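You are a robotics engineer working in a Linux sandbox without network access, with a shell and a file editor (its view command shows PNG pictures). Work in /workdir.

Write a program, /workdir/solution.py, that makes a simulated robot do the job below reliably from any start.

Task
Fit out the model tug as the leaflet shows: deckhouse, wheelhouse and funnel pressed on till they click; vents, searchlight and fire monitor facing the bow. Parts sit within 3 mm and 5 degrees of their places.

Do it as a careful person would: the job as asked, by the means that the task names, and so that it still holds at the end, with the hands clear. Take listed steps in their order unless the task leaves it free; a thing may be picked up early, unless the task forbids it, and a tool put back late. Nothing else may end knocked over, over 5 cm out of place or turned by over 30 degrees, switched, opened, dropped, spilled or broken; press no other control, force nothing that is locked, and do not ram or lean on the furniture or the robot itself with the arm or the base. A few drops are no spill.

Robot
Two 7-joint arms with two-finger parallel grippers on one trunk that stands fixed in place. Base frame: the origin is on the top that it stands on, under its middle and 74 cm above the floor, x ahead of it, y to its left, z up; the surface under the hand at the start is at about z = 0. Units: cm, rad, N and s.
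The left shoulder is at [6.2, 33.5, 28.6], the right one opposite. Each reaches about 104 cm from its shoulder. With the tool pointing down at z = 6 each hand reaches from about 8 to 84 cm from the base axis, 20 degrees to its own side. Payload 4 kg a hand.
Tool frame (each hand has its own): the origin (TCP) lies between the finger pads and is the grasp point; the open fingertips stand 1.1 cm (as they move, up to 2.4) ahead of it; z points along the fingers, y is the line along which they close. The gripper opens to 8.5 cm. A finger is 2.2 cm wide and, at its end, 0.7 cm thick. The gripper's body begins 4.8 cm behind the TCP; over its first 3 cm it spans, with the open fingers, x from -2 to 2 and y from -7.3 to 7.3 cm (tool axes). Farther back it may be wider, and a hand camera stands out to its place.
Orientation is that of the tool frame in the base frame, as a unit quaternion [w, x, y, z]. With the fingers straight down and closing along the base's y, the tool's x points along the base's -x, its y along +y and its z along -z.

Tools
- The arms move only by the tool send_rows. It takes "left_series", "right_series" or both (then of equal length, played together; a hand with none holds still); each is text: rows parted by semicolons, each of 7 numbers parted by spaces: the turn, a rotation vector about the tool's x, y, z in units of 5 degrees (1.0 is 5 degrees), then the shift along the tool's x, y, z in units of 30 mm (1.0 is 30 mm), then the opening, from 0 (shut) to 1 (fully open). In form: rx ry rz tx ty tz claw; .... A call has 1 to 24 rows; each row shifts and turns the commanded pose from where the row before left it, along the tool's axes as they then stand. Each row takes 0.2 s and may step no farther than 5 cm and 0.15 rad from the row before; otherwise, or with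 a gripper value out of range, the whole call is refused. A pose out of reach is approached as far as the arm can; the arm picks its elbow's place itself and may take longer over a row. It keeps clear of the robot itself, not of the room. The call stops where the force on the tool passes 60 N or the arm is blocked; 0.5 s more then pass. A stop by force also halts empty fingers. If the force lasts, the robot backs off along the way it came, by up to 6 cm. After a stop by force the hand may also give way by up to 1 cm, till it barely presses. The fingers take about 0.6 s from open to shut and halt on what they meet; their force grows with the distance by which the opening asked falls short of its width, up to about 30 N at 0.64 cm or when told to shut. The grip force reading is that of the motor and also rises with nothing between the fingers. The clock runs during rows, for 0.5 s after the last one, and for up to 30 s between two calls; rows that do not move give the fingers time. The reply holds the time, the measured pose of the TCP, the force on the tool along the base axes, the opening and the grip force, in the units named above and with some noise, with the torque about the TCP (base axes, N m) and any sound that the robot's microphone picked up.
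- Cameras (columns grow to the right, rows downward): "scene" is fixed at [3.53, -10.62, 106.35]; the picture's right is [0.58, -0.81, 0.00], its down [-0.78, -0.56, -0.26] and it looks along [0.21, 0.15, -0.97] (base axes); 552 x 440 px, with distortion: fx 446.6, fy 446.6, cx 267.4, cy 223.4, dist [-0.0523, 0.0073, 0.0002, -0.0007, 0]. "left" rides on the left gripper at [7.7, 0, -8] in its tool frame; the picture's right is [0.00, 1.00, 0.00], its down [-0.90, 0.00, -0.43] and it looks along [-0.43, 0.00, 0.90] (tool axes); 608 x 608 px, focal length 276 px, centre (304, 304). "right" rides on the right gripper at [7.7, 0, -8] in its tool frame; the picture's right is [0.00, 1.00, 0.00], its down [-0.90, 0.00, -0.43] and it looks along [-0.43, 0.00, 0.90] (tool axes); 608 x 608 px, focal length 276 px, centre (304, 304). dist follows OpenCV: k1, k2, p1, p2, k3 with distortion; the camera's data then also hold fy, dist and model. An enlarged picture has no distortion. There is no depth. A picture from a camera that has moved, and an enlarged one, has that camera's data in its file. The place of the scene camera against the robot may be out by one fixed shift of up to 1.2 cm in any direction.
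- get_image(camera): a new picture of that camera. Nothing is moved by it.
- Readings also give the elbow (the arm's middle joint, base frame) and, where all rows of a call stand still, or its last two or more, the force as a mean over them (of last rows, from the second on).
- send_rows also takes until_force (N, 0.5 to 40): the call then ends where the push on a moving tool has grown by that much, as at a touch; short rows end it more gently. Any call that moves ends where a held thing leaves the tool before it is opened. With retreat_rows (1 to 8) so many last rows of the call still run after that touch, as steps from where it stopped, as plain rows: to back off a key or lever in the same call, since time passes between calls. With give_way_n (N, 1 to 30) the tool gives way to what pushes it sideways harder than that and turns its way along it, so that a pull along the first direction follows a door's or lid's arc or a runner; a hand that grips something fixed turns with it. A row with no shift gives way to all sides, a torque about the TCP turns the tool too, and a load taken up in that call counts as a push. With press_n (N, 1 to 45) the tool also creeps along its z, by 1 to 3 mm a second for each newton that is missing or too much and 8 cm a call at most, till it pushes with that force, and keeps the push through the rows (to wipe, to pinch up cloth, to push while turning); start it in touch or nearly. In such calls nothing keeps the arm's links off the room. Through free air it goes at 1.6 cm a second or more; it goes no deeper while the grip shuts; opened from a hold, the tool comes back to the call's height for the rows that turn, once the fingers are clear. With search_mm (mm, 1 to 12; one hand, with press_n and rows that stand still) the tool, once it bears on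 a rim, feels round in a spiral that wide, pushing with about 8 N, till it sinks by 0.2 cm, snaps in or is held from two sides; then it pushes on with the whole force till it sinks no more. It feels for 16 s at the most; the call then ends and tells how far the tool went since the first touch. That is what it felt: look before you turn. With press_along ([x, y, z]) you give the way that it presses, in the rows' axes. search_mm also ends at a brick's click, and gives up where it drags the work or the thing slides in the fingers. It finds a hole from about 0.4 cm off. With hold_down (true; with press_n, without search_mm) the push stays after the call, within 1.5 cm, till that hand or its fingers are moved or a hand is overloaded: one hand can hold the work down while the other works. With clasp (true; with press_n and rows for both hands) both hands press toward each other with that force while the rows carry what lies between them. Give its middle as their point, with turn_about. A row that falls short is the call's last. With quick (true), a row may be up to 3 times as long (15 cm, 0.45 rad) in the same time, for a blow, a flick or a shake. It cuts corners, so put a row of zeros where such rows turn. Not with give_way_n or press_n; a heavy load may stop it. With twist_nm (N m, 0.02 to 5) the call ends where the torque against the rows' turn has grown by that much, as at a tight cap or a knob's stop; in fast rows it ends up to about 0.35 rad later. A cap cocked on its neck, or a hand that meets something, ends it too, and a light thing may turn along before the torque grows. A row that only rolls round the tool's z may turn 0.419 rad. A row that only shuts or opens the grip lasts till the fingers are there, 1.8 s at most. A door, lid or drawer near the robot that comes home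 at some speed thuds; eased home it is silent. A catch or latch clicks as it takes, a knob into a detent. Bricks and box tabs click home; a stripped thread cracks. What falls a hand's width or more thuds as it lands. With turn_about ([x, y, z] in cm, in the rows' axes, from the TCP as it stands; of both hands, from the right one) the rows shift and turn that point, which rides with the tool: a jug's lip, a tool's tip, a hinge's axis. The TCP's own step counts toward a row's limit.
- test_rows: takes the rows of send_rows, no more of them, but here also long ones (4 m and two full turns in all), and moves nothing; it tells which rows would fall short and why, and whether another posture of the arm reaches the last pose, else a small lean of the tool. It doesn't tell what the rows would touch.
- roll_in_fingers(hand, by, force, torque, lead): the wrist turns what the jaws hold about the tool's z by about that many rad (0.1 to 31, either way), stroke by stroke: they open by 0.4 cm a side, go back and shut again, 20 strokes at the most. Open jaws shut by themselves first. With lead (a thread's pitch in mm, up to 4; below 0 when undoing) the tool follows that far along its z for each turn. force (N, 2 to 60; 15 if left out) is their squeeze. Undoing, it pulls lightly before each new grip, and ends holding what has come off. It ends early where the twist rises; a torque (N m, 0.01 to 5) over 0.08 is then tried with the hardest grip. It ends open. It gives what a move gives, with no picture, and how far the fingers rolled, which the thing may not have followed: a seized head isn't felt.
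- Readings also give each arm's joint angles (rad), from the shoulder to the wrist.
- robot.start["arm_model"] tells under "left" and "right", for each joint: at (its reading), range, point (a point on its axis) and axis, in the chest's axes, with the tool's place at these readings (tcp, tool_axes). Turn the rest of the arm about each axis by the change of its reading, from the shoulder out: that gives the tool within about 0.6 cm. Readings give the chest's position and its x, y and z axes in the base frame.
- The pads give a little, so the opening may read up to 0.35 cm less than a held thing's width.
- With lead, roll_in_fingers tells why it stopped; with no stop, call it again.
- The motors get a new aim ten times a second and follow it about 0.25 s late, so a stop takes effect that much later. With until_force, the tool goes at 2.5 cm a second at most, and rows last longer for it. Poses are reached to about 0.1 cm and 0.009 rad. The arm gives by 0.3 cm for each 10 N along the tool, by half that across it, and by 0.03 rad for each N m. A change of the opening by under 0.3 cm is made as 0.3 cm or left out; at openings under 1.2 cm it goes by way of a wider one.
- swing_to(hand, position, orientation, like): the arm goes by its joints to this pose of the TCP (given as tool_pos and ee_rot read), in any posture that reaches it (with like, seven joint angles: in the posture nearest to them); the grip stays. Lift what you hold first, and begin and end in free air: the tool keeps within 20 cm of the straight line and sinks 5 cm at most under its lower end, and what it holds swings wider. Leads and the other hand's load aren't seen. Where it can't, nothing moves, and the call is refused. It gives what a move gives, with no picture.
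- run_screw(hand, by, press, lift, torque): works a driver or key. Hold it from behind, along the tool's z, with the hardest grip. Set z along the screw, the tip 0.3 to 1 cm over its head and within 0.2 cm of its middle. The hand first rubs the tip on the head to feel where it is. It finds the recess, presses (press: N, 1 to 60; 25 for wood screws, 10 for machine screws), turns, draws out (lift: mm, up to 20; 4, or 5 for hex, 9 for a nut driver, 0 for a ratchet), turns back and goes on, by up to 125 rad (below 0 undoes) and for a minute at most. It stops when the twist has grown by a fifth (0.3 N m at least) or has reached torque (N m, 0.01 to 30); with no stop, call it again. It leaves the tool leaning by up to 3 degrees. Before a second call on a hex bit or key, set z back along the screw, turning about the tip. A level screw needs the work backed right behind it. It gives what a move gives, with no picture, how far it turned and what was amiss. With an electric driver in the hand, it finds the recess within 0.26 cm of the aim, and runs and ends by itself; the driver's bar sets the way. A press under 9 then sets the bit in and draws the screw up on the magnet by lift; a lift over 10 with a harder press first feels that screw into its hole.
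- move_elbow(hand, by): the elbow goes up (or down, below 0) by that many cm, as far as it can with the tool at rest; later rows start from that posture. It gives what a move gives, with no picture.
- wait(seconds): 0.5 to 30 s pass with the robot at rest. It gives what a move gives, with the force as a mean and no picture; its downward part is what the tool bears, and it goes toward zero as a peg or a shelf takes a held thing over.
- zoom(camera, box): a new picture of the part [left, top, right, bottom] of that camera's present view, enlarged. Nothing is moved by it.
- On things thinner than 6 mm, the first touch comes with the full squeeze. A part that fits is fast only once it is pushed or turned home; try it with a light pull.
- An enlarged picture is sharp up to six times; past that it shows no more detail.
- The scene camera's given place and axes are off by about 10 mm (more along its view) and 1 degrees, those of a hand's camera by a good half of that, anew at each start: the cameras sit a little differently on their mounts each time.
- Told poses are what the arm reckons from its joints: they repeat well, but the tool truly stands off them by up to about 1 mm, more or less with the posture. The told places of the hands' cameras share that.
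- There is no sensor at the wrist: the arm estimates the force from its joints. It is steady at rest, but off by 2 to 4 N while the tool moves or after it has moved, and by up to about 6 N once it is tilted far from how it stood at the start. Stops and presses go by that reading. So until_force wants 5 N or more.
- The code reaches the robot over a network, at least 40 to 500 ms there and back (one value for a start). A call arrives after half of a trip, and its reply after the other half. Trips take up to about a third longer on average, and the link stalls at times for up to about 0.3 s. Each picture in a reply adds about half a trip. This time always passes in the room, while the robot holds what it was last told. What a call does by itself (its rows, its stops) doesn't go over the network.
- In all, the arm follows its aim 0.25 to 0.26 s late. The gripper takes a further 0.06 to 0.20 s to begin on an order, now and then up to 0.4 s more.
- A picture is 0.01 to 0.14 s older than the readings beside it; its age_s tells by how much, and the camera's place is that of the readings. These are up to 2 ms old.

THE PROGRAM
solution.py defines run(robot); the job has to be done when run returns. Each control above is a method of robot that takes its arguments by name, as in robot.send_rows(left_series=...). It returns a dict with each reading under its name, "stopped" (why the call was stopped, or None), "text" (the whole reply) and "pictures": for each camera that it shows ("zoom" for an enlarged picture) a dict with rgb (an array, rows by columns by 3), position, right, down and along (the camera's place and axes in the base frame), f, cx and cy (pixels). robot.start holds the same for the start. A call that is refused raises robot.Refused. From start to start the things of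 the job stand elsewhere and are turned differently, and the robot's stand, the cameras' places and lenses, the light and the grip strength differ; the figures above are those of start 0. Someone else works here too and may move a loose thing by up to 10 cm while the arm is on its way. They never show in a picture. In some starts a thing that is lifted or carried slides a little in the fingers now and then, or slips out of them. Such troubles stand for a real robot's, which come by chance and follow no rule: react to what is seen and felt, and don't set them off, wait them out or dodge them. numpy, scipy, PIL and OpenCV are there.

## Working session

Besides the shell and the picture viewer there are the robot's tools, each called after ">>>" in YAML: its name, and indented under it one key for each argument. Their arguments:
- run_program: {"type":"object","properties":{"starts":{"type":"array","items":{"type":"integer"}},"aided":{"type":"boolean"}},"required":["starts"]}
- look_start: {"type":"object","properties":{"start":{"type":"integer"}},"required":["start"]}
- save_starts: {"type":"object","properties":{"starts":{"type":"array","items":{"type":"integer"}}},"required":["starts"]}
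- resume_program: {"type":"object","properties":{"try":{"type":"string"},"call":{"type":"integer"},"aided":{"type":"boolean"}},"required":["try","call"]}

Start 0 reads:
time_s: 0.0
left_tool_pos: [36.25, 10.2, 32.89]
left_ee_rot: [0.0, -0.001, 1.0, 0.001]
left_ft_force: [0.0, 0.0, 0.0]
left_torque: [0.0, 0.0, 0.0]
left_grip_width: 8.53
left_grasp_force: 0.1
left_joint angles: [0.29, 0.197, -0.435, 1.588, 0.086, 1.375, 2.405]
left_elbow: [13.79, 31.32, 69.91]
right_tool_pos: [47.12, -27.12, 31.2]
right_ee_rot: [-0.002, 0.001, 1.0, 0.002]
right_ft_force: [0.0, 0.0, 0.0]
right_torque: [0.0, 0.0, 0.0]
right_grip_width: 8.53
right_grasp_force: 0.1
right_joint angles: [-0.653, 0.576, -1.328, 1.508, 0.553, 1.494, 2.459]
right_elbow: [23.2, -47.41, 64.2]
chest position: [-0.02, -0.01, 28.57]
chest axes: [[1.0, 0.0004, 0.0], [-0.0004, 1.0, 0.0], [0.0, 0.0, 1.0]]
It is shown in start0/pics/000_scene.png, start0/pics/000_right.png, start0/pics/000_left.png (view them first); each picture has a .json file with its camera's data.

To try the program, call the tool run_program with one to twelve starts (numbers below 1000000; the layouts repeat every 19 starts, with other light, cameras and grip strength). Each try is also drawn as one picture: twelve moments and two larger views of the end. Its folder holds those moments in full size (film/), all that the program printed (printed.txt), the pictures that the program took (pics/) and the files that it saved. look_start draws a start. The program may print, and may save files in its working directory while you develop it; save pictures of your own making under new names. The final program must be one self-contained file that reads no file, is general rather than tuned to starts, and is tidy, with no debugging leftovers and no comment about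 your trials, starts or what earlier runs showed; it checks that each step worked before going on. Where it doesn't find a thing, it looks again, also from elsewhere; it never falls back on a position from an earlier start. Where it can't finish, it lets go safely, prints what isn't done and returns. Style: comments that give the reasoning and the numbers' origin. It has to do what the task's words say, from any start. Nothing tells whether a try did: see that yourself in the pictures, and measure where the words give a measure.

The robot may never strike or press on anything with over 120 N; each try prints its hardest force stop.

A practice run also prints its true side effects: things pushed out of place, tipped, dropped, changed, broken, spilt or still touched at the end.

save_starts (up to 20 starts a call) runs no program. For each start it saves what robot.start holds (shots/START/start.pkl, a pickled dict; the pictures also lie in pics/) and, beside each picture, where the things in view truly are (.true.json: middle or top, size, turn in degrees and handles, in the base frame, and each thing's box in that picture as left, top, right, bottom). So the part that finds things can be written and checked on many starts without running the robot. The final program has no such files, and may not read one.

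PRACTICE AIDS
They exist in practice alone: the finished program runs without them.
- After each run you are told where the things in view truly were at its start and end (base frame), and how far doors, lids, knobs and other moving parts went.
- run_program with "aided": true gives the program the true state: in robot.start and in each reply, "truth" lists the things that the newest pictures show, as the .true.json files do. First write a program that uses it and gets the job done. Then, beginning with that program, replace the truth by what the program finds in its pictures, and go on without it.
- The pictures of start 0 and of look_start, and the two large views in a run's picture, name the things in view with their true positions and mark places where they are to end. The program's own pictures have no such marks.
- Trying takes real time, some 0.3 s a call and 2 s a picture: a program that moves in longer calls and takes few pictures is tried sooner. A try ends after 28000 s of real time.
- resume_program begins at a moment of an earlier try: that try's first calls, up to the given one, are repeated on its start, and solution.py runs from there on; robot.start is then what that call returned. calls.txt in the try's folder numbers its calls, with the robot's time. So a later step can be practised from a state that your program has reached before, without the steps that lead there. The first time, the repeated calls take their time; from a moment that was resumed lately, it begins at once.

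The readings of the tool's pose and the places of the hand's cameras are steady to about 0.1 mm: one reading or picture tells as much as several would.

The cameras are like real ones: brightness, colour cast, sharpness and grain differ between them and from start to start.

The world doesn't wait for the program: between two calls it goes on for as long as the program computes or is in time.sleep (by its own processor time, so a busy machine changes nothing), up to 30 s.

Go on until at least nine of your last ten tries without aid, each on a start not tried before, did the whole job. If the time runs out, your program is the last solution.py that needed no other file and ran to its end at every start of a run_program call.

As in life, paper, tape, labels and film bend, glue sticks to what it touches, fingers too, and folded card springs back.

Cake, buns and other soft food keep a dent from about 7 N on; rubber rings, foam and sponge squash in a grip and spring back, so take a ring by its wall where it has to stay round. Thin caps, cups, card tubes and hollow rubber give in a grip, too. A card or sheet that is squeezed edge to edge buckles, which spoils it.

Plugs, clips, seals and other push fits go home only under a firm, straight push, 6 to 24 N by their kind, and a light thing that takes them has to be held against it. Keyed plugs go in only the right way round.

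```bash
cd /workdir; ls -laR . | head -50; for f in start0/pics/*.json; do echo $f; cat $f; echo; done; nproc; python3 -c "import cv2,numpy,scipy;print(cv2.__version__,numpy.__version__,scipy.__version__)"
```

```text
.:
total 16
drwxr-xr-x  4 agent agent 4096 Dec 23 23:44 .
drwxr-xr-x 22 root  root  4096 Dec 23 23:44 ..
drwxr-xr-x  2 agent agent 4096 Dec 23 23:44 pics
drwxr-xr-x  3 agent agent 4096 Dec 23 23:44 start0

./pics:
total 8
drwxr-xr-x 2 agent agent 4096 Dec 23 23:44 .
drwxr-xr-x 4 agent agent 4096 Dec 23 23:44 ..

./start0:
total 12
drwxr-xr-x 3 agent agent 4096 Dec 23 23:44 .
drwxr-xr-x 4 agent agent 4096 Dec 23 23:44 ..
drwxr-xr-x 2 agent agent 4096 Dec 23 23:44 pics

./start0/pics:
total 1408
drwxr-xr-x 2 agent agent   4096 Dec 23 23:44 .
drwxr-xr-x 3 agent agent   4096 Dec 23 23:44 ..
-rw-r--r-- 1 agent agent    190 Jan  1  1970 000_left.json
-rw-r--r-- 1 agent agent 606514 Jan  1  1970 000_left.png
-rw-r--r-- 1 agent agent    193 Jan  1  1970 000_right.json
-rw-r--r-- 1 agent agent 445979 Jan  1  1970 000_right.png
-rw-r--r-- 1 agent agent    274 Jan  1  1970 000_scene.json
-rw-r--r-- 1 agent agent 363561 Jan  1  1970 000_scene.png
start0/pics/000_left.json
{"position": [28.61, 10.24, 40.88], "right": [-0.0019, 1.0, 0.0021], "down": [0.902, 0.0008, 0.4318], "along": [0.4318, 0.0027, -0.902], "f": 275.5, "cx": 304.0, "cy": 304.0, "age_s": 0.026}
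start0/pics/000_right.json
{"position": [39.39, -27.13, 39.22], "right": [0.0028, 1.0, 0.0037], "down": [0.9035, -0.0041, 0.4288], "along": [0.4288, 0.0021, -0.9035], "f": 275.5, "cx": 304.0, "cy": 304.0, "age_s": 0.033}
start0/pics/000_scene.json
{"position": [3.53, -10.62, 106.35], "right": [0.5836, -0.812, 0.0], "down": [-0.7846, -0.5639, -0.2577], "along": [0.2092, 0.1504, -0.9662], "f": 446.6, "cx": 267.4, "cy": 223.4, "fy": 446.6, "dist": [-0.0523, 0.0073, 0.0002, -0.0007, 0], "model": "radial", "age_s": 0.028}
2
4.12.0 2.3.5 1.16.1
```

View /workdir/start0/pics/000_scene.png

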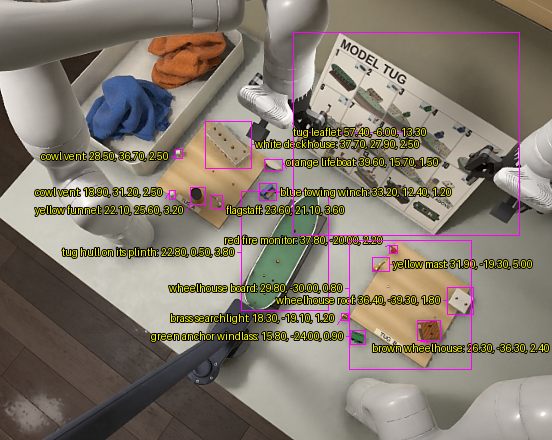

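View /workdir/start0/pics/000_right.png

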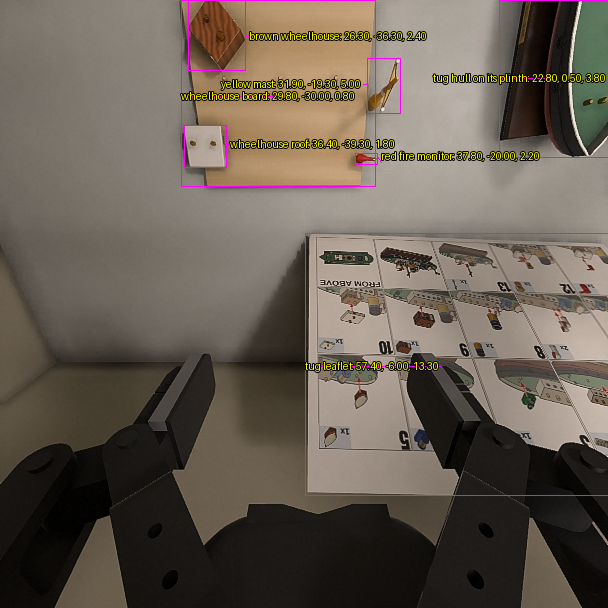

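View /workdir/start0/pics/000_left.png

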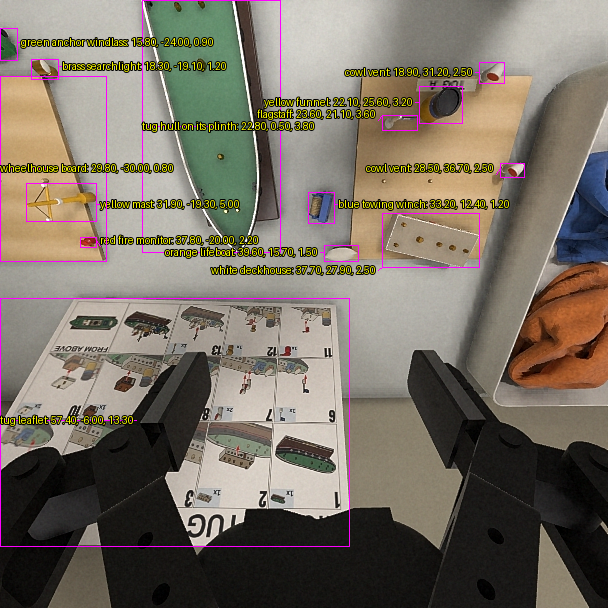

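>>> save_starts:
  starts: [0,1,2,3,4,5,6,7,8,9,10,11,12,13,14,15,16,17,18]

```text
shots/0: start.pkl, pics/000_scene.true.json, pics/000_right.true.json, pics/000_left.true.json
shots/1: start.pkl, pics/000_scene.true.json, pics/000_right.true.json, pics/000_left.true.json
shots/2: start.pkl, pics/000_scene.true.json, pics/000_right.true.json, pics/000_left.true.json
shots/3: start.pkl, pics/000_scene.true.json, pics/000_right.true.json, pics/000_left.true.json
shots/4: start.pkl, pics/000_scene.true.json, pics/000_right.true.json, pics/000_left.true.json
shots/5: start.pkl, pics/000_scene.true.json, pics/000_right.true.json, pics/000_left.true.json
shots/6: start.pkl, pics/000_scene.true.json, pics/000_right.true.json, pics/000_left.true.json
shots/7: start.pkl, pics/000_scene.true.json, pics/000_right.true.json, pics/000_left.true.json
shots/8: start.pkl, pics/000_scene.true.json, pics/000_right.true.json, pics/000_left.true.json
shots/9: start.pkl, pics/000_scene.true.json, pics/000_right.true.json, pics/000_left.true.json
shots/10: start.pkl, pics/000_scene.true.json, pics/000_right.true.json, pics/000_left.true.json
shots/11: start.pkl, pics/000_scene.true.json, pics/000_right.true.json, pics/000_left.true.json
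shots/12: start.pkl, pics/000_scene.true.json, pics/000_right.true.json, pics/000_left.true.json
shots/13: start.pkl, pics/000_scene.true.json, pics/000_right.true.json, pics/000_left.true.json
shots/14: start.pkl, pics/000_scene.true.json, pics/000_right.true.json, pics/000_left.true.json
shots/15: start.pkl, pics/000_scene.true.json, pics/000_right.true.json, pics/000_left.true.json
shots/16: start.pkl, pics/000_scene.true.json, pics/000_right.true.json, pics/000_left.true.json
shots/17: start.pkl, pics/000_scene.true.json, pics/000_right.true.json, pics/000_left.true.json
shots/18: start.pkl, pics/000_scene.true.json, pics/000_right.true.json, pics/000_left.true.json
```

```bash
cd /workdir; ls shots/0 shots/0/pics; cat shots/0/pics/000_scene.true.json; echo; python3 -c "
import pickle
d=pickle.load(open('shots/0/start.pkl','rb'))
for k,v in d.items():
    if k=='pictures':
        for c,p in v.items(): print(c,{a:(b if a!='rgb' else b.shape) for a,b in p.items()})
    else: print(k,repr(v))
"
```

```text
shots/0:
pics
start.pkl

shots/0/pics:
000_left.json
000_left.png
000_left.true.json
000_right.json
000_right.png
000_right.true.json
000_scene.json
000_scene.png
000_scene.true.json
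{"time_s": 0.0, "things": [{"name": "tug hull on its plinth", "centre": [22.8, 0.5, 3.8], "size": [30.0, 10.0, 7.6], "yaw": 6.0, "tilt": 0, "foot_top_z": [0.0, 7.6], "box": [241, 191, 328, 310]}, {"name": "wheelhouse roof", "centre": [36.4, -39.3, 1.8], "size": [4.4, 4.4, 1.8], "yaw": 180.0, "tilt": 0, "foot_top_z": [0.9, 2.7], "box": [447, 287, 473, 314]}, {"name": "brass searchlight", "centre": [18.3, -19.1, 1.2], "size": [1.3, 1.2, 2.4], "yaw": 98.0, "tilt": 0, "foot_top_z": [0.0, 2.4], "box": [341, 313, 348, 320]}, {"name": "red fire monitor", "centre": [37.8, -20.0, 2.2], "size": [2.2, 1.1, 2.5], "yaw": 83.0, "tilt": 0, "foot_top_z": [0.9, 3.4], "box": [389, 245, 397, 253]}, {"name": "yellow mast", "centre": [31.9, -19.3, 5.0], "size": [1.3, 4.2, 10.0], "yaw": 76.0, "tilt": 0, "foot_top_z": [0.0, 10.0], "box": [372, 257, 389, 271]}, {"name": "cowl vent", "centre": [28.5, 36.7, 2.5], "size": [1.3, 1.5, 3.2], "yaw": -46.0, "tilt": 0, "foot_top_z": [0.9, 4.1], "box": [175, 149, 182, 158]}, {"name": "cowl vent", "centre": [18.9, 31.2, 2.5], "size": [1.3, 1.5, 3.2], "yaw": -27.0, "tilt": 0, "foot_top_z": [0.9, 4.1], "box": [169, 190, 175, 199]}, {"name": "green anchor windlass", "centre": [15.8, -24.0, 0.9], "size": [2.0, 3.0, 2.0], "yaw": 14.0, "tilt": 117, "foot_top_z": [-0.4, 2.2], "box": [350, 330, 365, 344]}, {"name": "blue towing winch", "centre": [33.2, 12.4, 1.2], "size": [2.6, 3.6, 2.8], "yaw": -101.0, "tilt": 104, "foot_top_z": [-0.4, 2.8], "box": [259, 183, 276, 200]}, {"name": "orange lifeboat", "centre": [39.6, 15.7, 1.5], "size": [2.0, 5.0, 2.1], "yaw": 13.0, "tilt": 23, "foot_top_z": [-0.4, 3.5], "box": [264, 159, 282, 170]}, {"name": "flagstaff", "centre": [23.6, 21.1, 3.6], "size": [2.5, 1.1, 5.4], "yaw": -90.0, "tilt": 0, "foot_top_z": [0.9, 6.3], "box":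 [211, 195, 222, 208]}, {"name": "white deckhouse", "centre": [37.7, 27.9, 2.5], "size": [12.0, 4.8, 3.2], "yaw": 77.0, "tilt": 0, "foot_top_z": [0.9, 4.1], "box": [205, 121, 251, 168]}, {"name": "brown wheelhouse", "centre": [26.3, -36.3, 2.4], "size": [3.8, 3.8, 3.0], "yaw": -136.0, "tilt": 0, "foot_top_z": [0.9, 3.9], "box": [417, 320, 440, 340]}, {"name": "yellow funnel", "centre": [22.1, 25.6, 3.2], "size": [2.8, 2.8, 4.6], "yaw": -102.0, "tilt": 0, "foot_top_z": [0.9, 5.5], "box": [190, 187, 205, 204]}, {"name": "tug leaflet", "centre": [57.4, -6.0, 13.3], "size": [42.0, 19.3, 26.5], "yaw": -92.0, "tilt": 0, "foot_top_z": [0.0, 26.5], "box": [293, 32, 519, 235]}, {"name": "wheelhouse board", "centre": [29.8, -30.0, 0.8], "size": [20.0, 22.0, 1.6], "yaw": -90.0, "tilt": 0, "foot_top_z": [0.0, 1.6], "box": [349, 240, 471, 369]}]}
stopped None
text 'time_s: 0.0\nleft_tool_pos: [36.25, 10.2, 32.89]\nleft_ee_rot: [0.0, -0.001, 1.0, 0.001]\nleft_ft_force: [0.0, 0.0, 0.0]\nleft_torque: [0.0, 0.0, 0.0]\nleft_grip_width: 8.53\nleft_grasp_force: 0.1\nleft_joint angles: [0.29, 0.197, -0.435, 1.588, 0.086, 1.375, 2.405]\nleft_elbow: [13.79, 31.32, 69.91]\nright_tool_pos: [47.12, -27.12, 31.2]\nright_ee_rot: [-0.002, 0.001, 1.0, 0.002]\nright_ft_force: [0.0, 0.0, 0.0]\nright_torque: [0.0, 0.0, 0.0]\nright_grip_width: 8.53\nright_grasp_force: 0.1\nright_joint angles: [-0.653, 0.576, -1.328, 1.508, 0.553, 1.494, 2.459]\nright_elbow: [23.2, -47.41, 64.2]\nchest position: [-0.02, -0.01, 28.57]\nchest axes: [[1.0, 0.0004, 0.0], [-0.0004, 1.0, 0.0], [0.0, 0.0, 1.0]]'
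time_s 0.0
left_tool_pos [36.25, 10.2, 32.89]
left_ee_rot [0.0, -0.001, 1.0, 0.001]
left_ft_force [0.0, 0.0, 0.0]
left_torque [0.0, 0.0, 0.0]
left_grip_width 8.53
left_grasp_force 0.1
left_joint angles [0.29, 0.197, -0.435, 1.588, 0.086, 1.375, 2.405]
left_elbow [13.79, 31.32, 69.91]
right_tool_pos [47.12, -27.12, 31.2]
right_ee_rot [-0.002, 0.001, 1.0, 0.002]
right_ft_force [0.0, 0.0, 0.0]
right_torque [0.0, 0.0, 0.0]
right_grip_width 8.53
right_grasp_force 0.1
right_joint angles [-0.653, 0.576, -1.328, 1.508, 0.553, 1.494, 2.459]
right_elbow [23.2, -47.41, 64.2]
chest position [-0.02, -0.01, 28.57]
chest axes [[1.0, 0.0004, 0.0], [-0.0004, 1.0, 0.0], [0.0, 0.0, 1.0]]
scene {'position': array([  3.53, -10.62, 106.35]), 'right': array([ 0.5836, -0.812 ,  0.    ]), 'down': array([-0.7846, -0.5639, -0.2577]), 'along': array([ 0.2092,  0.1504, -0.9662]), 'f': 446.6, 'cx': 267.4, 'cy': 223.4, 'fy': 446.6, 'dist': array([-0.0523,  0.0073,  0.0002, -0.0007,  0.    ]), 'model': 'radial', 'age_s': 0.028, 'rgb': (440, 552, 3)}
right {'position': array([ 39.39, -27.13,  39.22]), 'right': array([0.0028, 1.    , 0.0037]), 'down': array([ 0.9035, -0.0041,  0.4288]), 'along': array([ 0.4288,  0.0021, -0.9035]), 'f': 275.5, 'cx': 304.0, 'cy': 304.0, 'age_s': 0.033, 'rgb': (608, 608, 3)}
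left {'position': array([28.61, 10.24, 40.88]), 'right': array([-0.0019,  1.    ,  0.0021]), 'down': array([9.020e-01, 8.000e-04, 4.318e-01]), 'along': array([ 0.4318,  0.0027, -0.902 ]), 'f': 275.5, 'cx': 304.0, 'cy': 304.0, 'age_s': 0.026, 'rgb': (608, 608, 3)}
arm_model {'left': {'at': [0.28972, 0.19687, -0.43529, 1.58895, 0.08552, 1.37532, 2.40576], 'range': [[-3.05433, 3.05433], [-2.19911, 2.19911], [-3.05433, 3.05433], [0.03491, 2.53073], [-3.05433, 3.05433], [-2.04204, 2.04204], [-3.05433, 3.05433]], 'point': [[6.0, 33.0, -12.83], [6.15, 33.52, 0.0], [10.28, 32.95, 20.64], [13.81, 31.3, 41.32], [28.56, 17.12, 37.31], [36.27, 10.15, 35.24], [36.26, 10.16, 18.49]], 'axis': [[0.0, 0.0, -1.0], [0.2858, 0.9583, 0.0], [0.1874, -0.0559, 0.9807], [0.6554, 0.7508, -0.0825], [0.7282, -0.657, -0.1951], [0.6701, 0.7423, 0.0013], [0.0002, 0.0016, -1.0]], 'slides': [False, False, False, False, False, False, False], 'tcp': [36.26, 10.19, 4.29], 'tool_axes': [[-1.0, -0.0016, -0.0002], [-0.0016, 1.0, 0.0016], [0.0002, 0.0016, -1.0]]}, 'right': {'at': [-0.6524, 0.57544, -1.32837, 1.50744, 0.55379, 1.494, 2.45899], 'range': [[-3.05433, 3.05433], [-2.19911, 2.19911], [-3.05433, 3.05433], [0.03491, 2.53073], [-3.05433, 3.05433], [-2.04204, 2.04204], [-3.05433, 3.05433]], 'point': [[6.0, -33.0, -12.83], [5.67, -33.43, 0.0], [14.38, -40.88, 17.65], [23.16, -47.4, 35.64], [39.0, -33.89, 34.37], [47.2, -27.24, 33.55], [47.14, -27.17, 16.8]], 'axis': [[0.0, 0.0, 1.0], [0.6071, 0.7946, 0.0], [-0.4324, 0.3303, -0.839], [-0.5014, 0.6852, 0.5282], [-0.7753, -0.6269, 0.0773], [-0.6285, 0.7778, 0.0045], [0.0032, -0.0032, 1.0]], 'slides': [False, False, False, False, False, False, False], 'tcp': [47.09, -27.13, 2.6], 'tool_axes': [[-1.0, 0.0029, 0.0032], [0.003, 1.0, 0.0032], [-0.0032, 0.0032, -1.0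]]}}
```

```bash
cd /workdir; python3 -c "
import cv2,numpy as np
ims=[cv2.imread(f'shots/{i}/pics/000_scene.png') for i in range(19)]
print([i.shape for i in ims])
ims=[cv2.resize(i,(552,440)) for i in ims]
for k,i in enumerate(ims): cv2.putText(i,str(k),(5,25),0,1,(0,255,255),2)
ims.append(ims[0]*0)
cv2.imwrite('/tmp/a.png',np.vstack([np.hstack(ims[r*3:r*3+3]) for r in range(3)]))
cv2.imwrite('/tmp/b.png',np.vstack([np.hstack(ims[9+r*3:9+r*3+3]) for r in range(3)]))
"; pip list 2>/dev/null
```

```text
[(440, 552, 3), (440, 552, 3), (440, 552, 3), (440, 552, 3), (440, 552, 3), (440, 552, 3), (440, 552, 3), (440, 552, 3), (440, 552, 3), (440, 552, 3), (440, 552, 3), (440, 552, 3), (440, 552, 3), (440, 552, 3), (440, 552, 3), (440, 552, 3), (440, 552, 3), (440, 552, 3), (440, 552, 3)]
```

View /tmp/a.png

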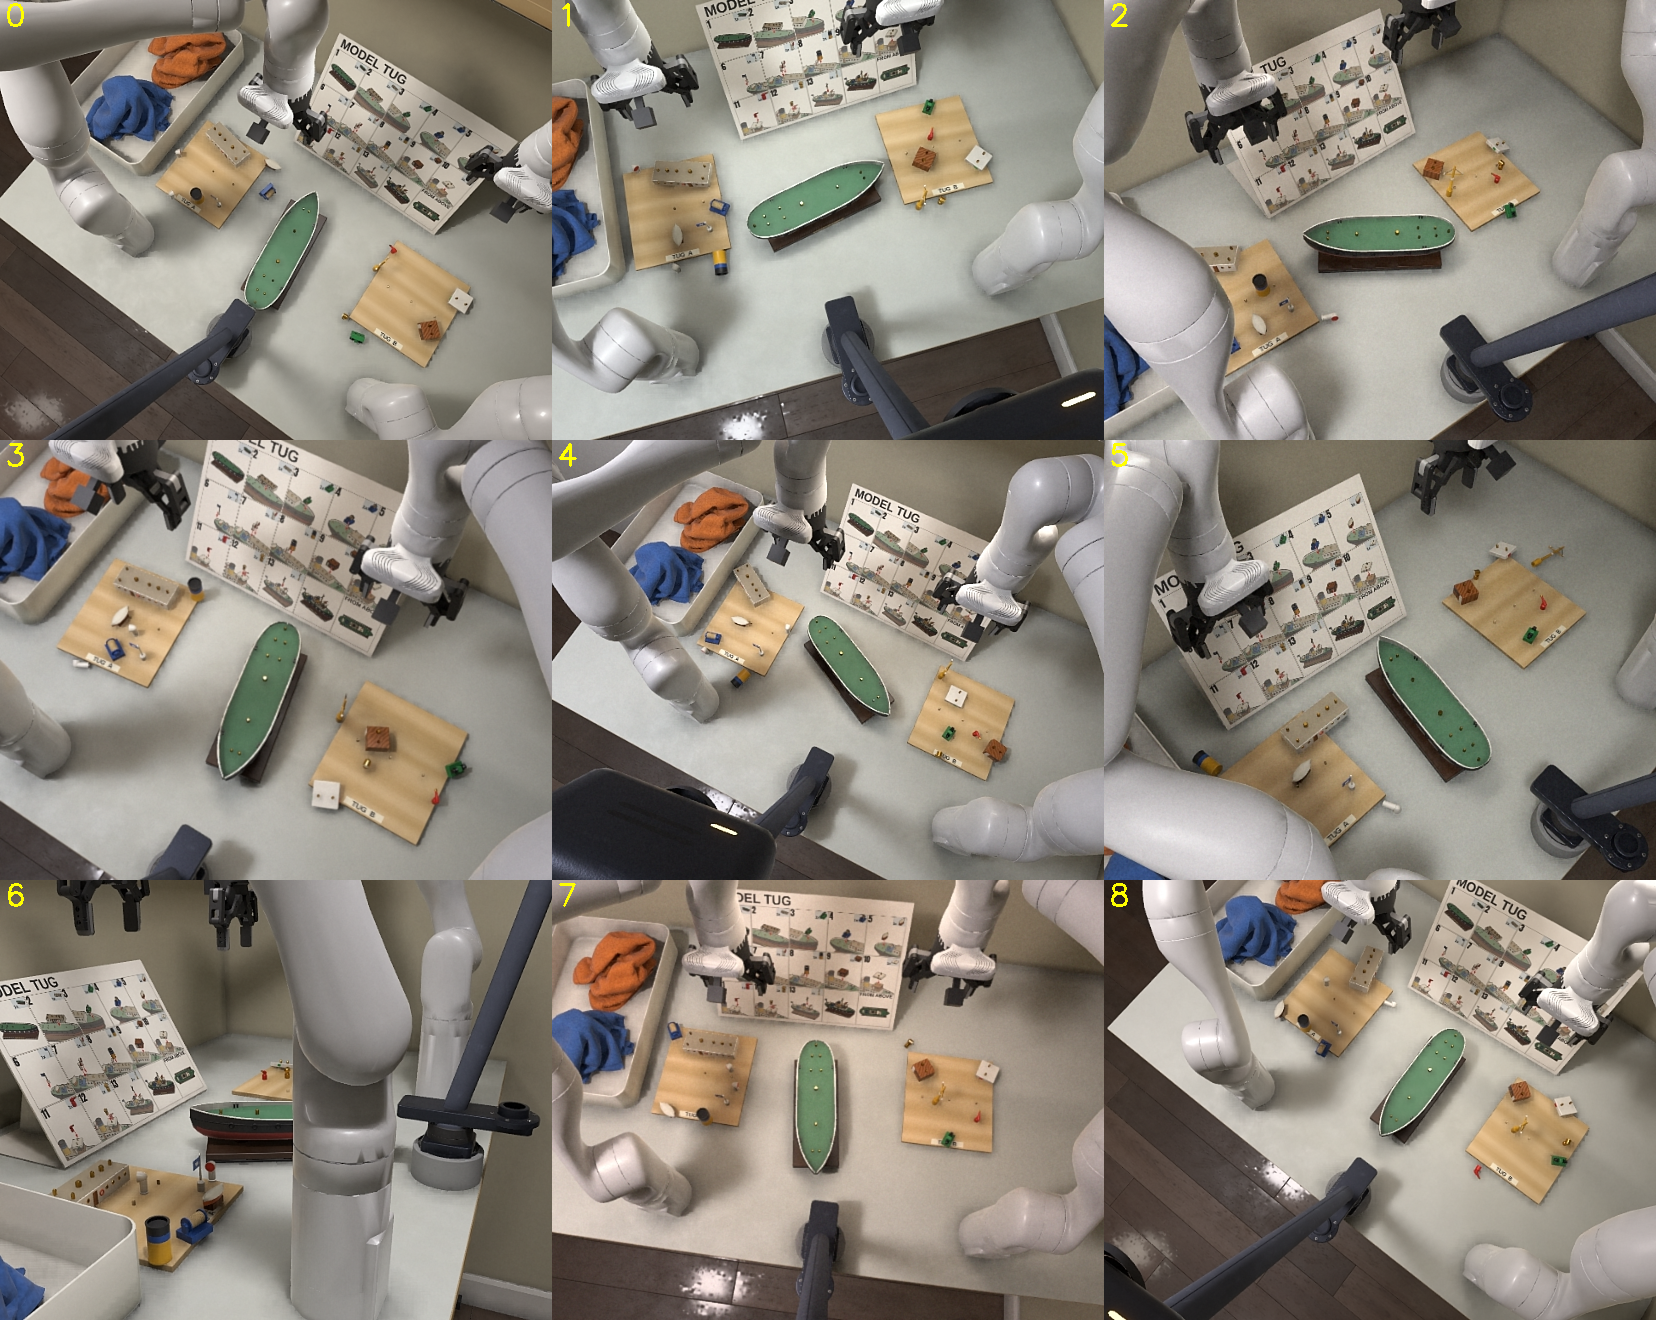

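View /tmp/b.png

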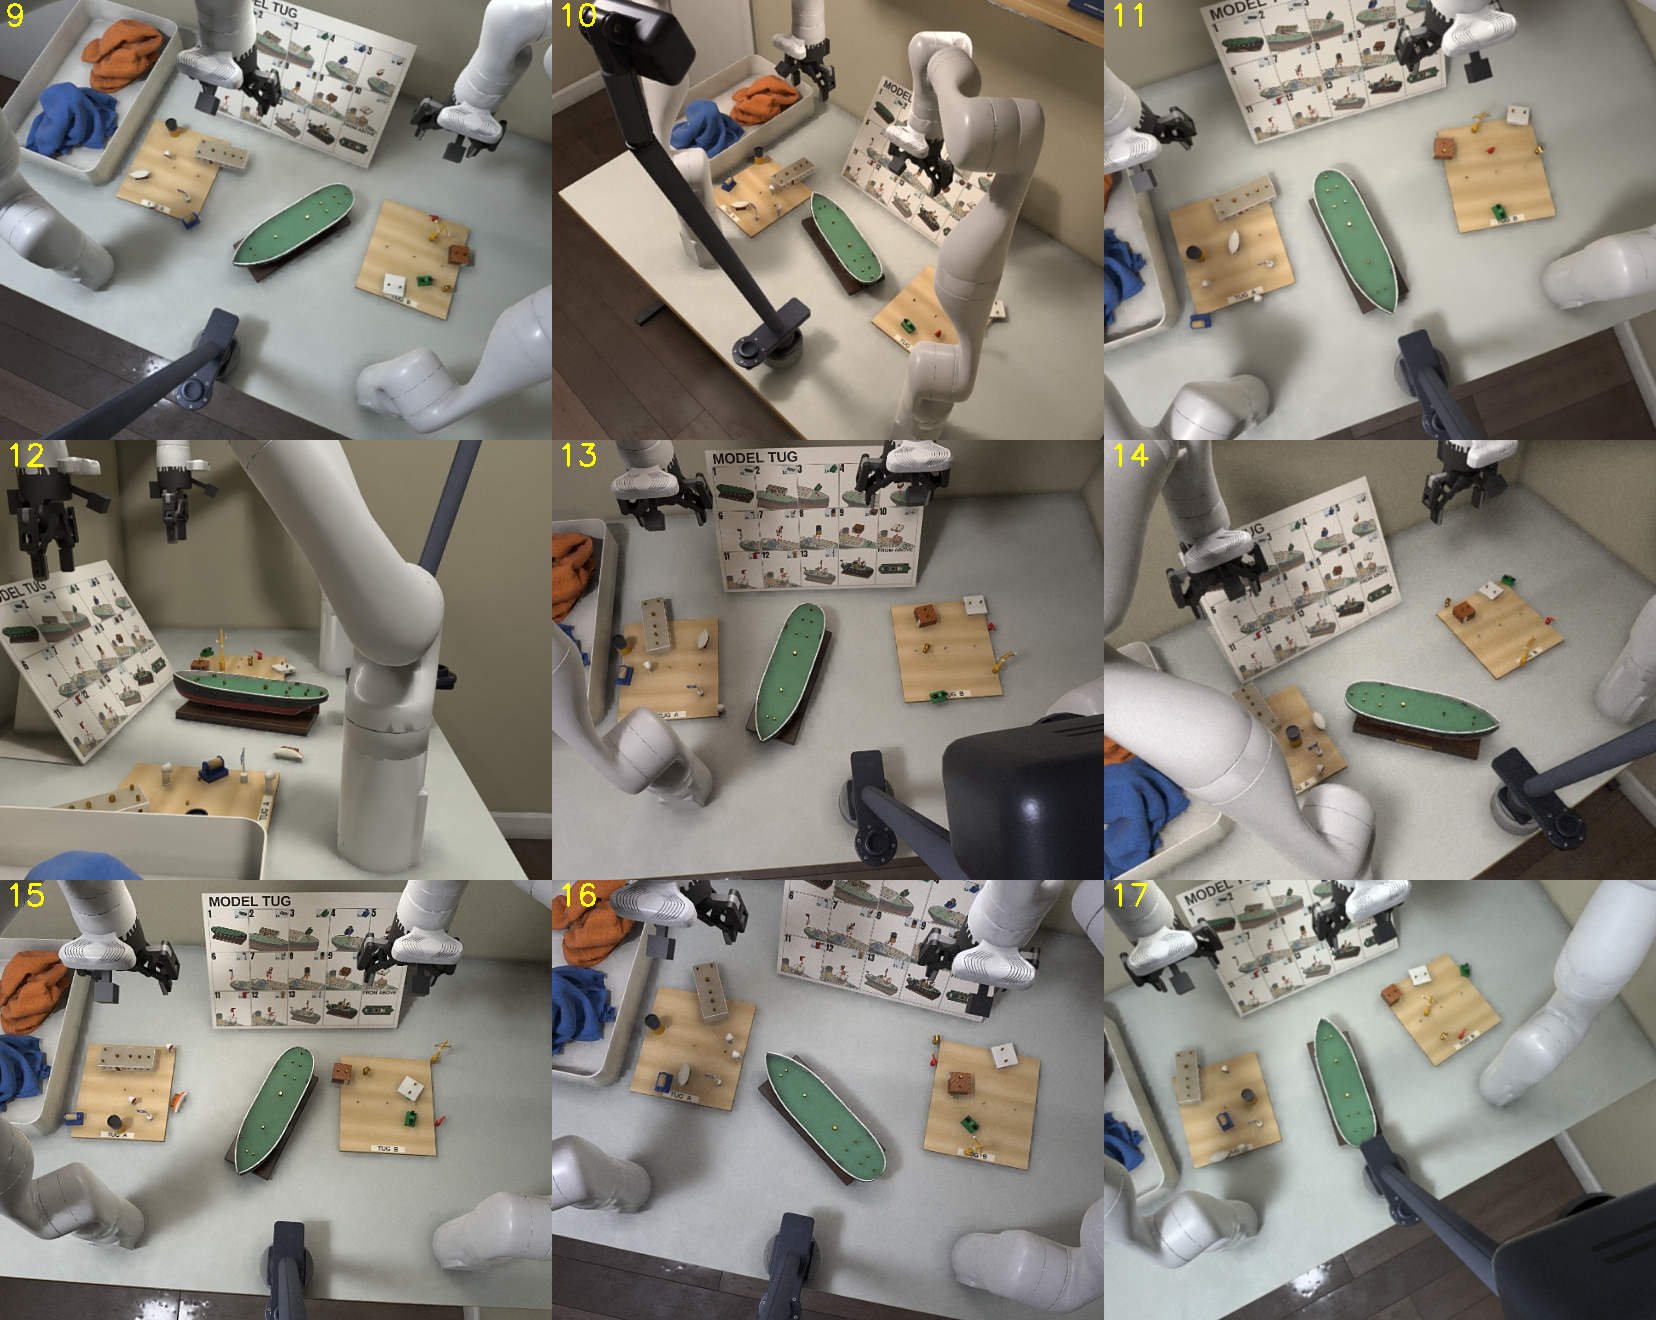

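```bash
cd /workdir; cat > /tmp/tr.py <<'E'
import json,glob
from collections import defaultdict
D=defaultdict(list)
keys=set()
for s in range(19):
    seen=set()
    for f in glob.glob(f'shots/{s}/pics/*.true.json'):
        j=json.load(open(f))
        keys|=set(j)
        for t in j['things']:
            keys|=set(t)
            k=(t['name'],tuple(t['centre']))
            if k in seen: continue
            seen.add(k); D[t['name']].append((s,t))
print(keys)
for n,l in D.items():
    print('==',n,set(tuple(t['size']) for s,t in l))
    print('; '.join(f"{s}:{t['centre'][0]},{t['centre'][1]},{t['centre'][2]} y{t['yaw']:.0f}"+(f" T{t['tilt']}" if t['tilt'] else '') for s,t in l))
E
python3 /tmp/tr.py
```

```text
{'size', 'centre', 'tilt', 'time_s', 'things', 'name', 'foot_top_z', 'box', 'yaw'}
== tug hull on its plinth {(30.0, 10.0, 7.6)}
0:22.8,0.5,3.8 y6; 1:28.8,-1.7,3.8 y-78; 2:30.7,-0.8,3.8 y60; 3:31.3,4.2,3.8 y-170; 4:29.0,3.7,3.8 y-119; 5:29.9,1.2,3.8 y-9; 6:24.9,1.1,3.8 y27; 7:28.0,4.5,3.8 y-173; 8:29.0,2.1,3.8 y-179; 9:29.6,-5.0,3.8 y145; 10:29.1,8.5,3.8 y72; 11:26.5,3.2,3.8 y-174; 12:25.0,-3.6,3.8 y-14; 13:25.3,12.5,3.8 y158; 14:24.0,5.2,3.8 y-137; 15:30.1,4.2,3.8 y157; 16:25.6,-0.1,3.8 y54; 17:21.9,-0.9,3.8 y-9; 18:21.9,3.2,3.8 y25
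== wheelhouse roof {(4.4, 4.4, 1.8)}
0:36.4,-39.3,1.8 y180; 1:30.1,-38.0,1.8 y-144; 2:39.4,-40.6,1.6 y-178 T20; 3:23.5,-13.5,1.8 y-156 T18; 4:35.0,-22.7,1.8 y-92; 5:46.2,-40.0,1.6 y94 T17; 6:43.0,-40.7,1.6 y162 T16; 7:42.7,-33.5,1.8 y69; 8:46.4,-27.6,1.7 y52 T15; 9:26.9,-29.2,1.8 y-171; 10:40.5,-28.9,1.8 y-49; 11:41.4,-37.3,1.8 y-33 T18; 12:19.1,-28.9,1.8 y-149; 13:39.2,-28.1,1.8 y2; 14:43.9,-29.9,1.8 y100; 15:38.2,-25.1,1.8 y-122; 16:44.9,-32.6,1.8 y115; 17:38.0,-29.8,1.8 y171; 18:40.2,-30.1,1.8 y50
== brass searchlight {(1.3, 1.2, 2.4)}
0:18.3,-19.1,1.2 y98; 1:23.0,-27.1,1.2 y-131; 2:33.8,-36.4,2.1 y8; 3:31.5,-17.0,2.1 y-178; 4:19.6,-23.9,2.1 y11; 5:45.0,-29.8,2.1 y58; 6:38.7,-32.8,2.1 y-73; 7:48.0,-15.1,0.6 y-123 T90; 8:38.9,-32.3,2.1 y12; 9:30.2,-39.7,2.1 y-67; 10:33.1,-28.9,2.1 y-154; 11:32.6,-38.1,2.1 y-177; 12:27.3,-32.3,2.1 y-2; 13:29.5,-15.8,2.1 y-27; 14:46.5,-18.8,1.2 y-64; 15:41.6,-15.4,2.1 y-55; 16:45.5,-19.1,1.2 y14; 17:21.7,-26.9,2.1 y-158; 18:35.6,-15.6,2.1 y45
== red fire monitor {(2.2, 1.1, 2.5)}
0:37.8,-20.0,2.2 y83; 1:38.0,-29.7,2.2 y-24; 2:31.6,-32.7,2.2 y42; 3:32.2,-29.4,2.2 y38; 4:27.9,-30.5,2.2 y-141; 5:30.7,-33.9,2.2 y-20; 6:42.8,-29.3,2.2 y90; 7:31.3,-31.3,2.2 y1; 8:21.6,-20.2,0.4 y-87 T93; 9:44.7,-32.7,2.2 y107; 10:25.8,-23.2,2.2 y173; 11:35.9,-28.4,2.2 y97; 12:25.8,-37.2,2.2 y-5; 13:33.6,-30.7,1.3 y-176; 14:28.9,-35.0,2.2 y-155; 15:31.4,-31.2,1.3 y-44; 16:41.4,-19.1,1.3 y26; 17:20.3,-31.1,2.2 y-54; 18:34.2,-25.5,2.2 y75
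== yellow mast {(1.3, 4.2, 10.0)}
0:31.9,-19.3,5.0 y76; 1:23.2,-22.2,5.0 y72; 2:34.0,-21.5,5.9 y-32; 3:36.9,-9.2,5.0 y-73; 4:38.2,-17.4,5.9 y-95; 5:38.4,-46.9,0.5 y-41 T93; 6:29.7,-38.5,5.9 y157; 7:33.8,-21.7,5.9 y89; 8:34.3,-21.2,5.9 y-75; 9:40.1,-33.9,5.9 y-32; 10:29.2,-29.6,5.9 y152; 11:41.3,-27.4,5.9 y-12; 12:33.4,-28.3,5.9 y155; 13:24.0,-29.4,5.9 y-168; 14:23.9,-22.1,5.9 y-168; 15:45.9,-30.9,5.0 y180; 16:24.8,-28.2,5.9 y120; 17:28.8,-26.4,5.9 y127; 18:22.1,-41.9,0.5 y26 T93
== cowl vent {(1.3, 1.5, 3.2)}
0:28.5,36.7,2.5 y-46; 0:18.9,31.2,2.5 y-27; 1:46.7,34.0,2.5 y-144; 1:23.0,29.5,1.6 y-38; 2:24.0,36.9,2.5 y71; 2:23.1,15.3,0.6 y160 T89; 3:22.1,37.3,0.6 y27 T89; 3:32.4,31.9,2.5 y118; 4:32.1,22.4,2.5 y9; 4:17.9,38.6,1.6 y176; 5:21.6,17.7,0.6 y-175 T86; 5:40.7,36.5,2.5 y-44; 6:36.0,23.9,2.5 y25; 6:29.4,17.0,2.5 y102; 7:35.6,25.2,2.5 y136; 7:31.2,23.2,2.5 y-90; 8:37.1,36.1,2.5 y-23; 8:42.5,20.3,0.6 y15 T89; 9:36.4,29.0,2.5 y-177; 9:23.4,26.4,2.5 y-153; 10:29.8,34.3,2.5 y85; 10:26.2,28.0,2.5 y25; 11:23.0,24.5,1.6 y65; 11:29.0,33.2,2.5 y173; 12:33.9,22.0,2.5 y-138; 12:19.4,22.9,2.5 y-123; 13:29.6,40.7,2.5 y25; 13:20.0,26.2,1.6 y110; 14:25.1,27.1,2.5 y-149; 14:43.1,43.4,1.7 y172 T55; 15:31.8,34.1,2.5 y-123; 15:44.6,27.9,2.5 y-124; 16:34.2,18.0,2.5 y91; 16:37.1,20.2,2.5 y-38; 17:37.4,20.8,2.5 y150; 17:19.5,24.5,2.5 y97; 18:30.1,28.3,2.5 y-143; 18:27.1,20.4,0.6 y38 T89
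== green anchor windlass {(2.0, 3.0, 2.0)}
0:15.8,-24.0,0.9 y14 T117; 1:44.7,-31.6,1.9 y-127; 2:22.9,-30.1,1.6 y-108 T24; 3:38.5,-30.6,1.7 y47 T28; 4:25.6,-24.3,1.9 y-101; 5:27.4,-26.1,1.9 y13; 6:34.3,-40.8,1.6 y-19 T24; 7:25.4,-25.0,1.9 y-113; 8:34.5,-33.2,1.9 y27; 9:30.3,-35.1,1.9 y26; 10:23.3,-17.2,1.9 y170; 11:23.4,-25.6,1.9 y93; 12:39.0,-39.6,1.9 y-31; 13:19.2,-16.7,1.9 y10; 14:44.4,-35.9,1.6 y136 T22; 15:31.3,-24.8,1.9 y77; 16:30.1,-27.9,1.9 y-37; 17:34.2,-40.5,1.7 y-124 T27; 18:30.1,-24.4,1.9 y-22
== blue towing winch {(2.6, 3.6, 2.8)}
0:33.2,12.4,1.2 y-101 T104; 1:33.6,18.3,2.3 y-36; 2:28.0,33.7,2.3 y-89; 3:27.5,33.1,2.3 y150; 4:21.8,38.6,2.3 y-166; 5:30.1,34.7,2.3 y73; 6:24.4,29.9,2.3 y167; 7:43.4,40.2,2.3 y120; 8:22.9,26.1,2.0 y94 T24; 9:23.8,17.2,2.3 y56; 10:23.5,45.0,2.3 y-76; 11:22.3,36.6,1.8 y167 T25; 12:27.6,19.4,2.3 y-44; 13:28.5,45.9,2.3 y81; 14:26.3,35.1,2.3 y-137; 15:27.3,46.2,2.3 y7; 16:26.5,30.7,2.3 y-90; 17:26.9,25.9,2.3 y-87; 18:17.6,38.3,2.0 y-138 T18
== orange lifeboat {(2.0, 5.0, 2.1)}
0:39.6,15.7,1.5 y13 T23; 1:29.6,27.8,2.0 y-91; 2:28.1,27.5,2.0 y-89; 3:33.5,36.0,2.0 y88; 4:28.8,34.5,2.0 y-173; 5:36.1,25.0,2.0 y12; 6:25.8,22.9,2.0 y0; 7:23.8,37.0,2.0 y144; 8:24.3,40.5,2.0 y109; 9:29.6,32.9,2.0 y-152; 10:20.6,36.8,2.0 y-127; 11:35.0,25.8,2.0 y67; 12:16.9,11.6,0.9 y-107 T80; 13:35.1,29.9,2.0 y76; 14:34.4,22.2,2.0 y87; 15:32.8,24.8,0.9 y70 T80; 16:28.6,27.0,2.0 y-90; 17:20.1,29.9,2.0 y-7; 18:17.2,26.5,0.9 y-177 T80
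== flagstaff {(2.5, 1.1, 5.4)}
0:23.6,21.1,3.6 y-90; 1:29.5,21.9,3.6 y-91; 2:28.1,21.6,3.6 y-89; 3:28.9,28.3,3.6 y-84; 4:23.6,26.1,3.6 y-90; 5:28.6,21.1,3.6 y-90; 6:29.3,20.8,3.6 y-86; 7:27.5,25.2,3.6 y-92; 8:28.6,26.1,3.6 y-90; 9:28.3,20.7,3.6 y-88; 10:21.1,31.5,3.6 y-93; 11:28.6,21.1,3.6 y-90; 12:23.1,21.4,3.6 y-94; 13:23.6,31.1,3.6 y-90; 14:28.6,26.1,3.6 y-90; 15:28.4,30.7,3.6 y-89; 16:28.6,21.1,3.6 y-90; 17:22.8,19.9,3.6 y-99; 18:23.6,26.1,3.6 y-90
== white deckhouse {(12.0, 4.8, 3.2)}
0:37.7,27.9,2.5 y77; 1:42.9,24.4,2.5 y72; 2:46.4,30.1,2.3 y59 T8; 3:41.5,35.5,2.5 y-84; 4:39.6,37.2,2.5 y-123; 5:41.8,17.2,2.5 y-91; 6:42.0,27.6,2.5 y-86; 7:40.9,30.8,2.5 y-92; 8:46.0,30.4,2.5 y17 T8; 9:41.2,17.3,2.5 y-85; 10:38.1,35.0,2.5 y-6; 11:42.9,21.3,2.5 y-85; 12:40.2,31.5,2.5 y33; 13:39.2,39.8,2.5 y-171; 14:43.4,31.8,2.5 y4; 15:41.6,36.7,2.5 y-89; 16:46.1,26.2,2.5 y-153 T8; 17:40.0,28.9,2.5 y163; 18:41.9,32.9,2.4 y38 T7
== brown wheelhouse {(3.8, 3.8, 3.0)}
0:26.3,-36.3,2.4 y-136; 1:32.7,-26.3,2.4 y-40; 2:41.1,-22.4,2.4 y-54; 3:36.3,-16.6,2.4 y-153; 4:26.4,-35.6,2.4 y-101; 5:43.3,-24.5,2.4 y-19; 6:27.2,-25.4,2.4 y-88; 7:40.9,-18.5,2.4 y-147; 8:42.4,-17.1,2.4 y51; 9:38.3,-40.2,2.4 y101; 10:41.7,-21.1,2.1 y87 T22; 11:39.3,-19.6,2.4 y-22; 12:38.2,-26.3,2.4 y89; 13:37.1,-16.8,2.4 y11; 14:41.6,-19.8,2.4 y-90; 15:40.7,-10.1,2.4 y84; 16:37.4,-24.5,2.4 y-172; 17:36.3,-21.2,2.4 y99; 18:18.0,-15.8,2.2 y-77 T20
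== yellow funnel {(2.8, 2.8, 4.6)}
0:22.1,25.6,3.2 y-102; 1:21.9,20.6,1.3 y-95 T90; 2:34.7,23.7,3.2 y9; 3:45.3,26.4,3.2 y-178; 4:15.6,26.9,1.3 y74 T90; 5:48.8,35.9,1.3 y-80 T90; 6:25.4,35.6,3.2 y-83; 7:23.1,28.4,3.2 y-160; 8:25.0,33.0,3.2 y-130; 9:43.0,30.9,3.2 y39; 10:35.8,46.1,3.2 y70; 11:35.0,33.2,3.2 y-90; 12:26.8,35.7,3.2 y31; 13:34.7,46.4,3.2 y-92; 14:33.5,28.1,3.2 y102; 15:26.0,36.3,3.2 y-122; 16:37.0,34.8,3.2 y-50; 17:28.9,18.5,3.2 y47; 18:42.7,17.9,1.3 y-157 T90
== tug leaflet {(42.0, 19.3, 26.5)}
0:57.4,-6.0,13.3 y-92; 1:59.5,-9.4,13.3 y-85; 2:61.4,-4.7,13.3 y-85; 3:60.4,12.2,13.3 y-91; 4:55.5,-1.0,13.3 y-92; 5:59.7,7.6,13.3 y-95; 6:61.3,0.8,13.3 y-90; 7:59.8,10.4,13.3 y-88; 8:59.9,-0.4,13.3 y-86; 9:61.5,5.4,13.3 y-91; 10:56.8,5.0,13.3 y-91; 11:62.7,-5.0,13.3 y-91; 12:55.4,-5.3,13.3 y-97; 13:55.8,4.4,13.3 y-92; 14:62.1,10.9,13.3 y-88; 15:61.9,-1.3,13.3 y-86; 16:61.8,-6.8,13.3 y-93; 17:57.7,-8.4,13.3 y-91; 18:55.3,-3.0,13.3 y-89
== wheelhouse board {(20.0, 22.0, 1.6)}
0:29.8,-30.0,0.8 y-90; 2:34.8,-30.0,0.8 y-90; 3:34.8,-20.0,0.8 y-90; 4:30.3,-26.4,0.8 y-90; 6:34.8,-30.0,0.8 y-90; 9:34.8,-31.5,0.8 y-89; 12:29.8,-30.0,0.8 y-90; 15:34.8,-20.0,0.8 y-90; 16:34.8,-30.0,0.8 y-90
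== deckhouse board {(20.0, 22.0, 1.6)}
1:35.8,27.7,0.8 y-91; 5:34.8,27.0,0.8 y-90; 7:33.9,30.9,0.8 y-92; 8:34.8,32.0,0.8 y-90; 10:27.6,37.1,0.8 y-93; 11:34.8,27.0,0.8 y-90; 13:29.8,37.0,0.8 y-90; 14:34.8,32.0,0.8 y-90; 17:29.8,24.8,0.8 y-99; 18:29.8,32.0,0.8 y-90
```

```bash
mkdir -p /workdir/dev; cd /workdir; cat > dev/base0.py <<'E'
import numpy as np, cv2, time, pickle
from scipy.spatial.transform import Rotation as Rot
def quat_R(q): return Rot.from_quat([q[1],q[2],q[3],q[0]]).as_matrix()
def R_quat(R):
    q=Rot.from_matrix(R).as_quat(); return [float(q[3]),float(q[0]),float(q[1]),float(q[2])]
def Rz(a): return Rot.from_rotvec([0,0,a]).as_matrix()
def Ry(a): return Rot.from_rotvec([0,a,0]).as_matrix()
def Rx(a): return Rot.from_rotvec([a,0,0]).as_matrix()
DOWN=np.diag([-1.,1,-1])
rad=np.radians
class Arm:
    def __init__(s,robot,side):
        s.robot=robot; s.side=side; s.grip=1.0; s.take(robot.start)
    def take(s,r):
        s.r=r; s.p=np.array(r[s.side+'_tool_pos']); s.R=quat_R(r[s.side+'_ee_rot']); s.q=np.array(r[s.side+'_joint angles'])
    def rows(s,p,R,step=4.0,n=None):
        rv=Rot.from_matrix(s.R.T@R).as_rotvec()
        n=n or max(1,int(np.ceil(max(np.linalg.norm(p-s.p)/step,np.linalg.norm(rv)/0.13))))
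        out=[];Rc=s.R
        for i in range(n):
            out.append(list(rv/n/rad(5))+list(Rc.T@(p-s.p)/n/3)+[s.grip]); Rc=Rc@Rot.from_rotvec(rv/n).as_matrix()
        return out
    def send(s,rows,**k):
        r=s.robot.send_rows(**{s.side+'_series':';'.join(' '.join(f'{v:.5f}' for v in x) for x in rows)},**k); s.take(r); return r
    def move(s,p,R=None,step=4.0,**k):
        p=np.array(p,float); R=s.R if R is None else R
        rows=s.rows(p,R,step)
        for i in range(0,len(rows),24): r=s.send(rows[i:i+24],**k)
        print(s.side,'move',p.round(2),'err',(s.p-p).round(2),np.degrees(Rot.from_matrix(R.T@s.R).as_rotvec()).round(2),r['stopped'],list(r['pictures']),s.q)
        return r
CAMP=np.array([7.7,0,-8.])
def look_pose(target,dist,az,el):
    # camera looks along direction with azimuth az, depression el
    R=Rz(az)@Ry(-(np.pi/2-el-rad(25.5)))@DOWN
    d=R@np.array([-0.43,0,0.903])
    return np.array(target)-d*dist-R@CAMP,R
E
cat dev/base0.py > solution.py; cat >> solution.py <<'E'
def run(robot):
    L=Arm(robot,'left'); Rr=Arm(robot,'right')
    print([m for m in dir(robot) if not m.startswith('_')])
    Rr.move([40,-42,32])
    p,R=look_pose([56,-6,13],30,0,rad(38))
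    r=L.move(p,R)
    print(r['text'])
    r=robot.get_image(camera='left'); print(r['text'], r.keys())
    for y in (130,230,330):
        for x in (90,230,370):
            r=robot.zoom(camera='left',box=[x,y,x+150,y+150]); z=r['pictures']['zoom']; print(z['rgb'].shape,{k:v for k,v in z.items() if k!='rgb'})
    print(r['text'],r.keys())
E
```

```text
(no output)
```

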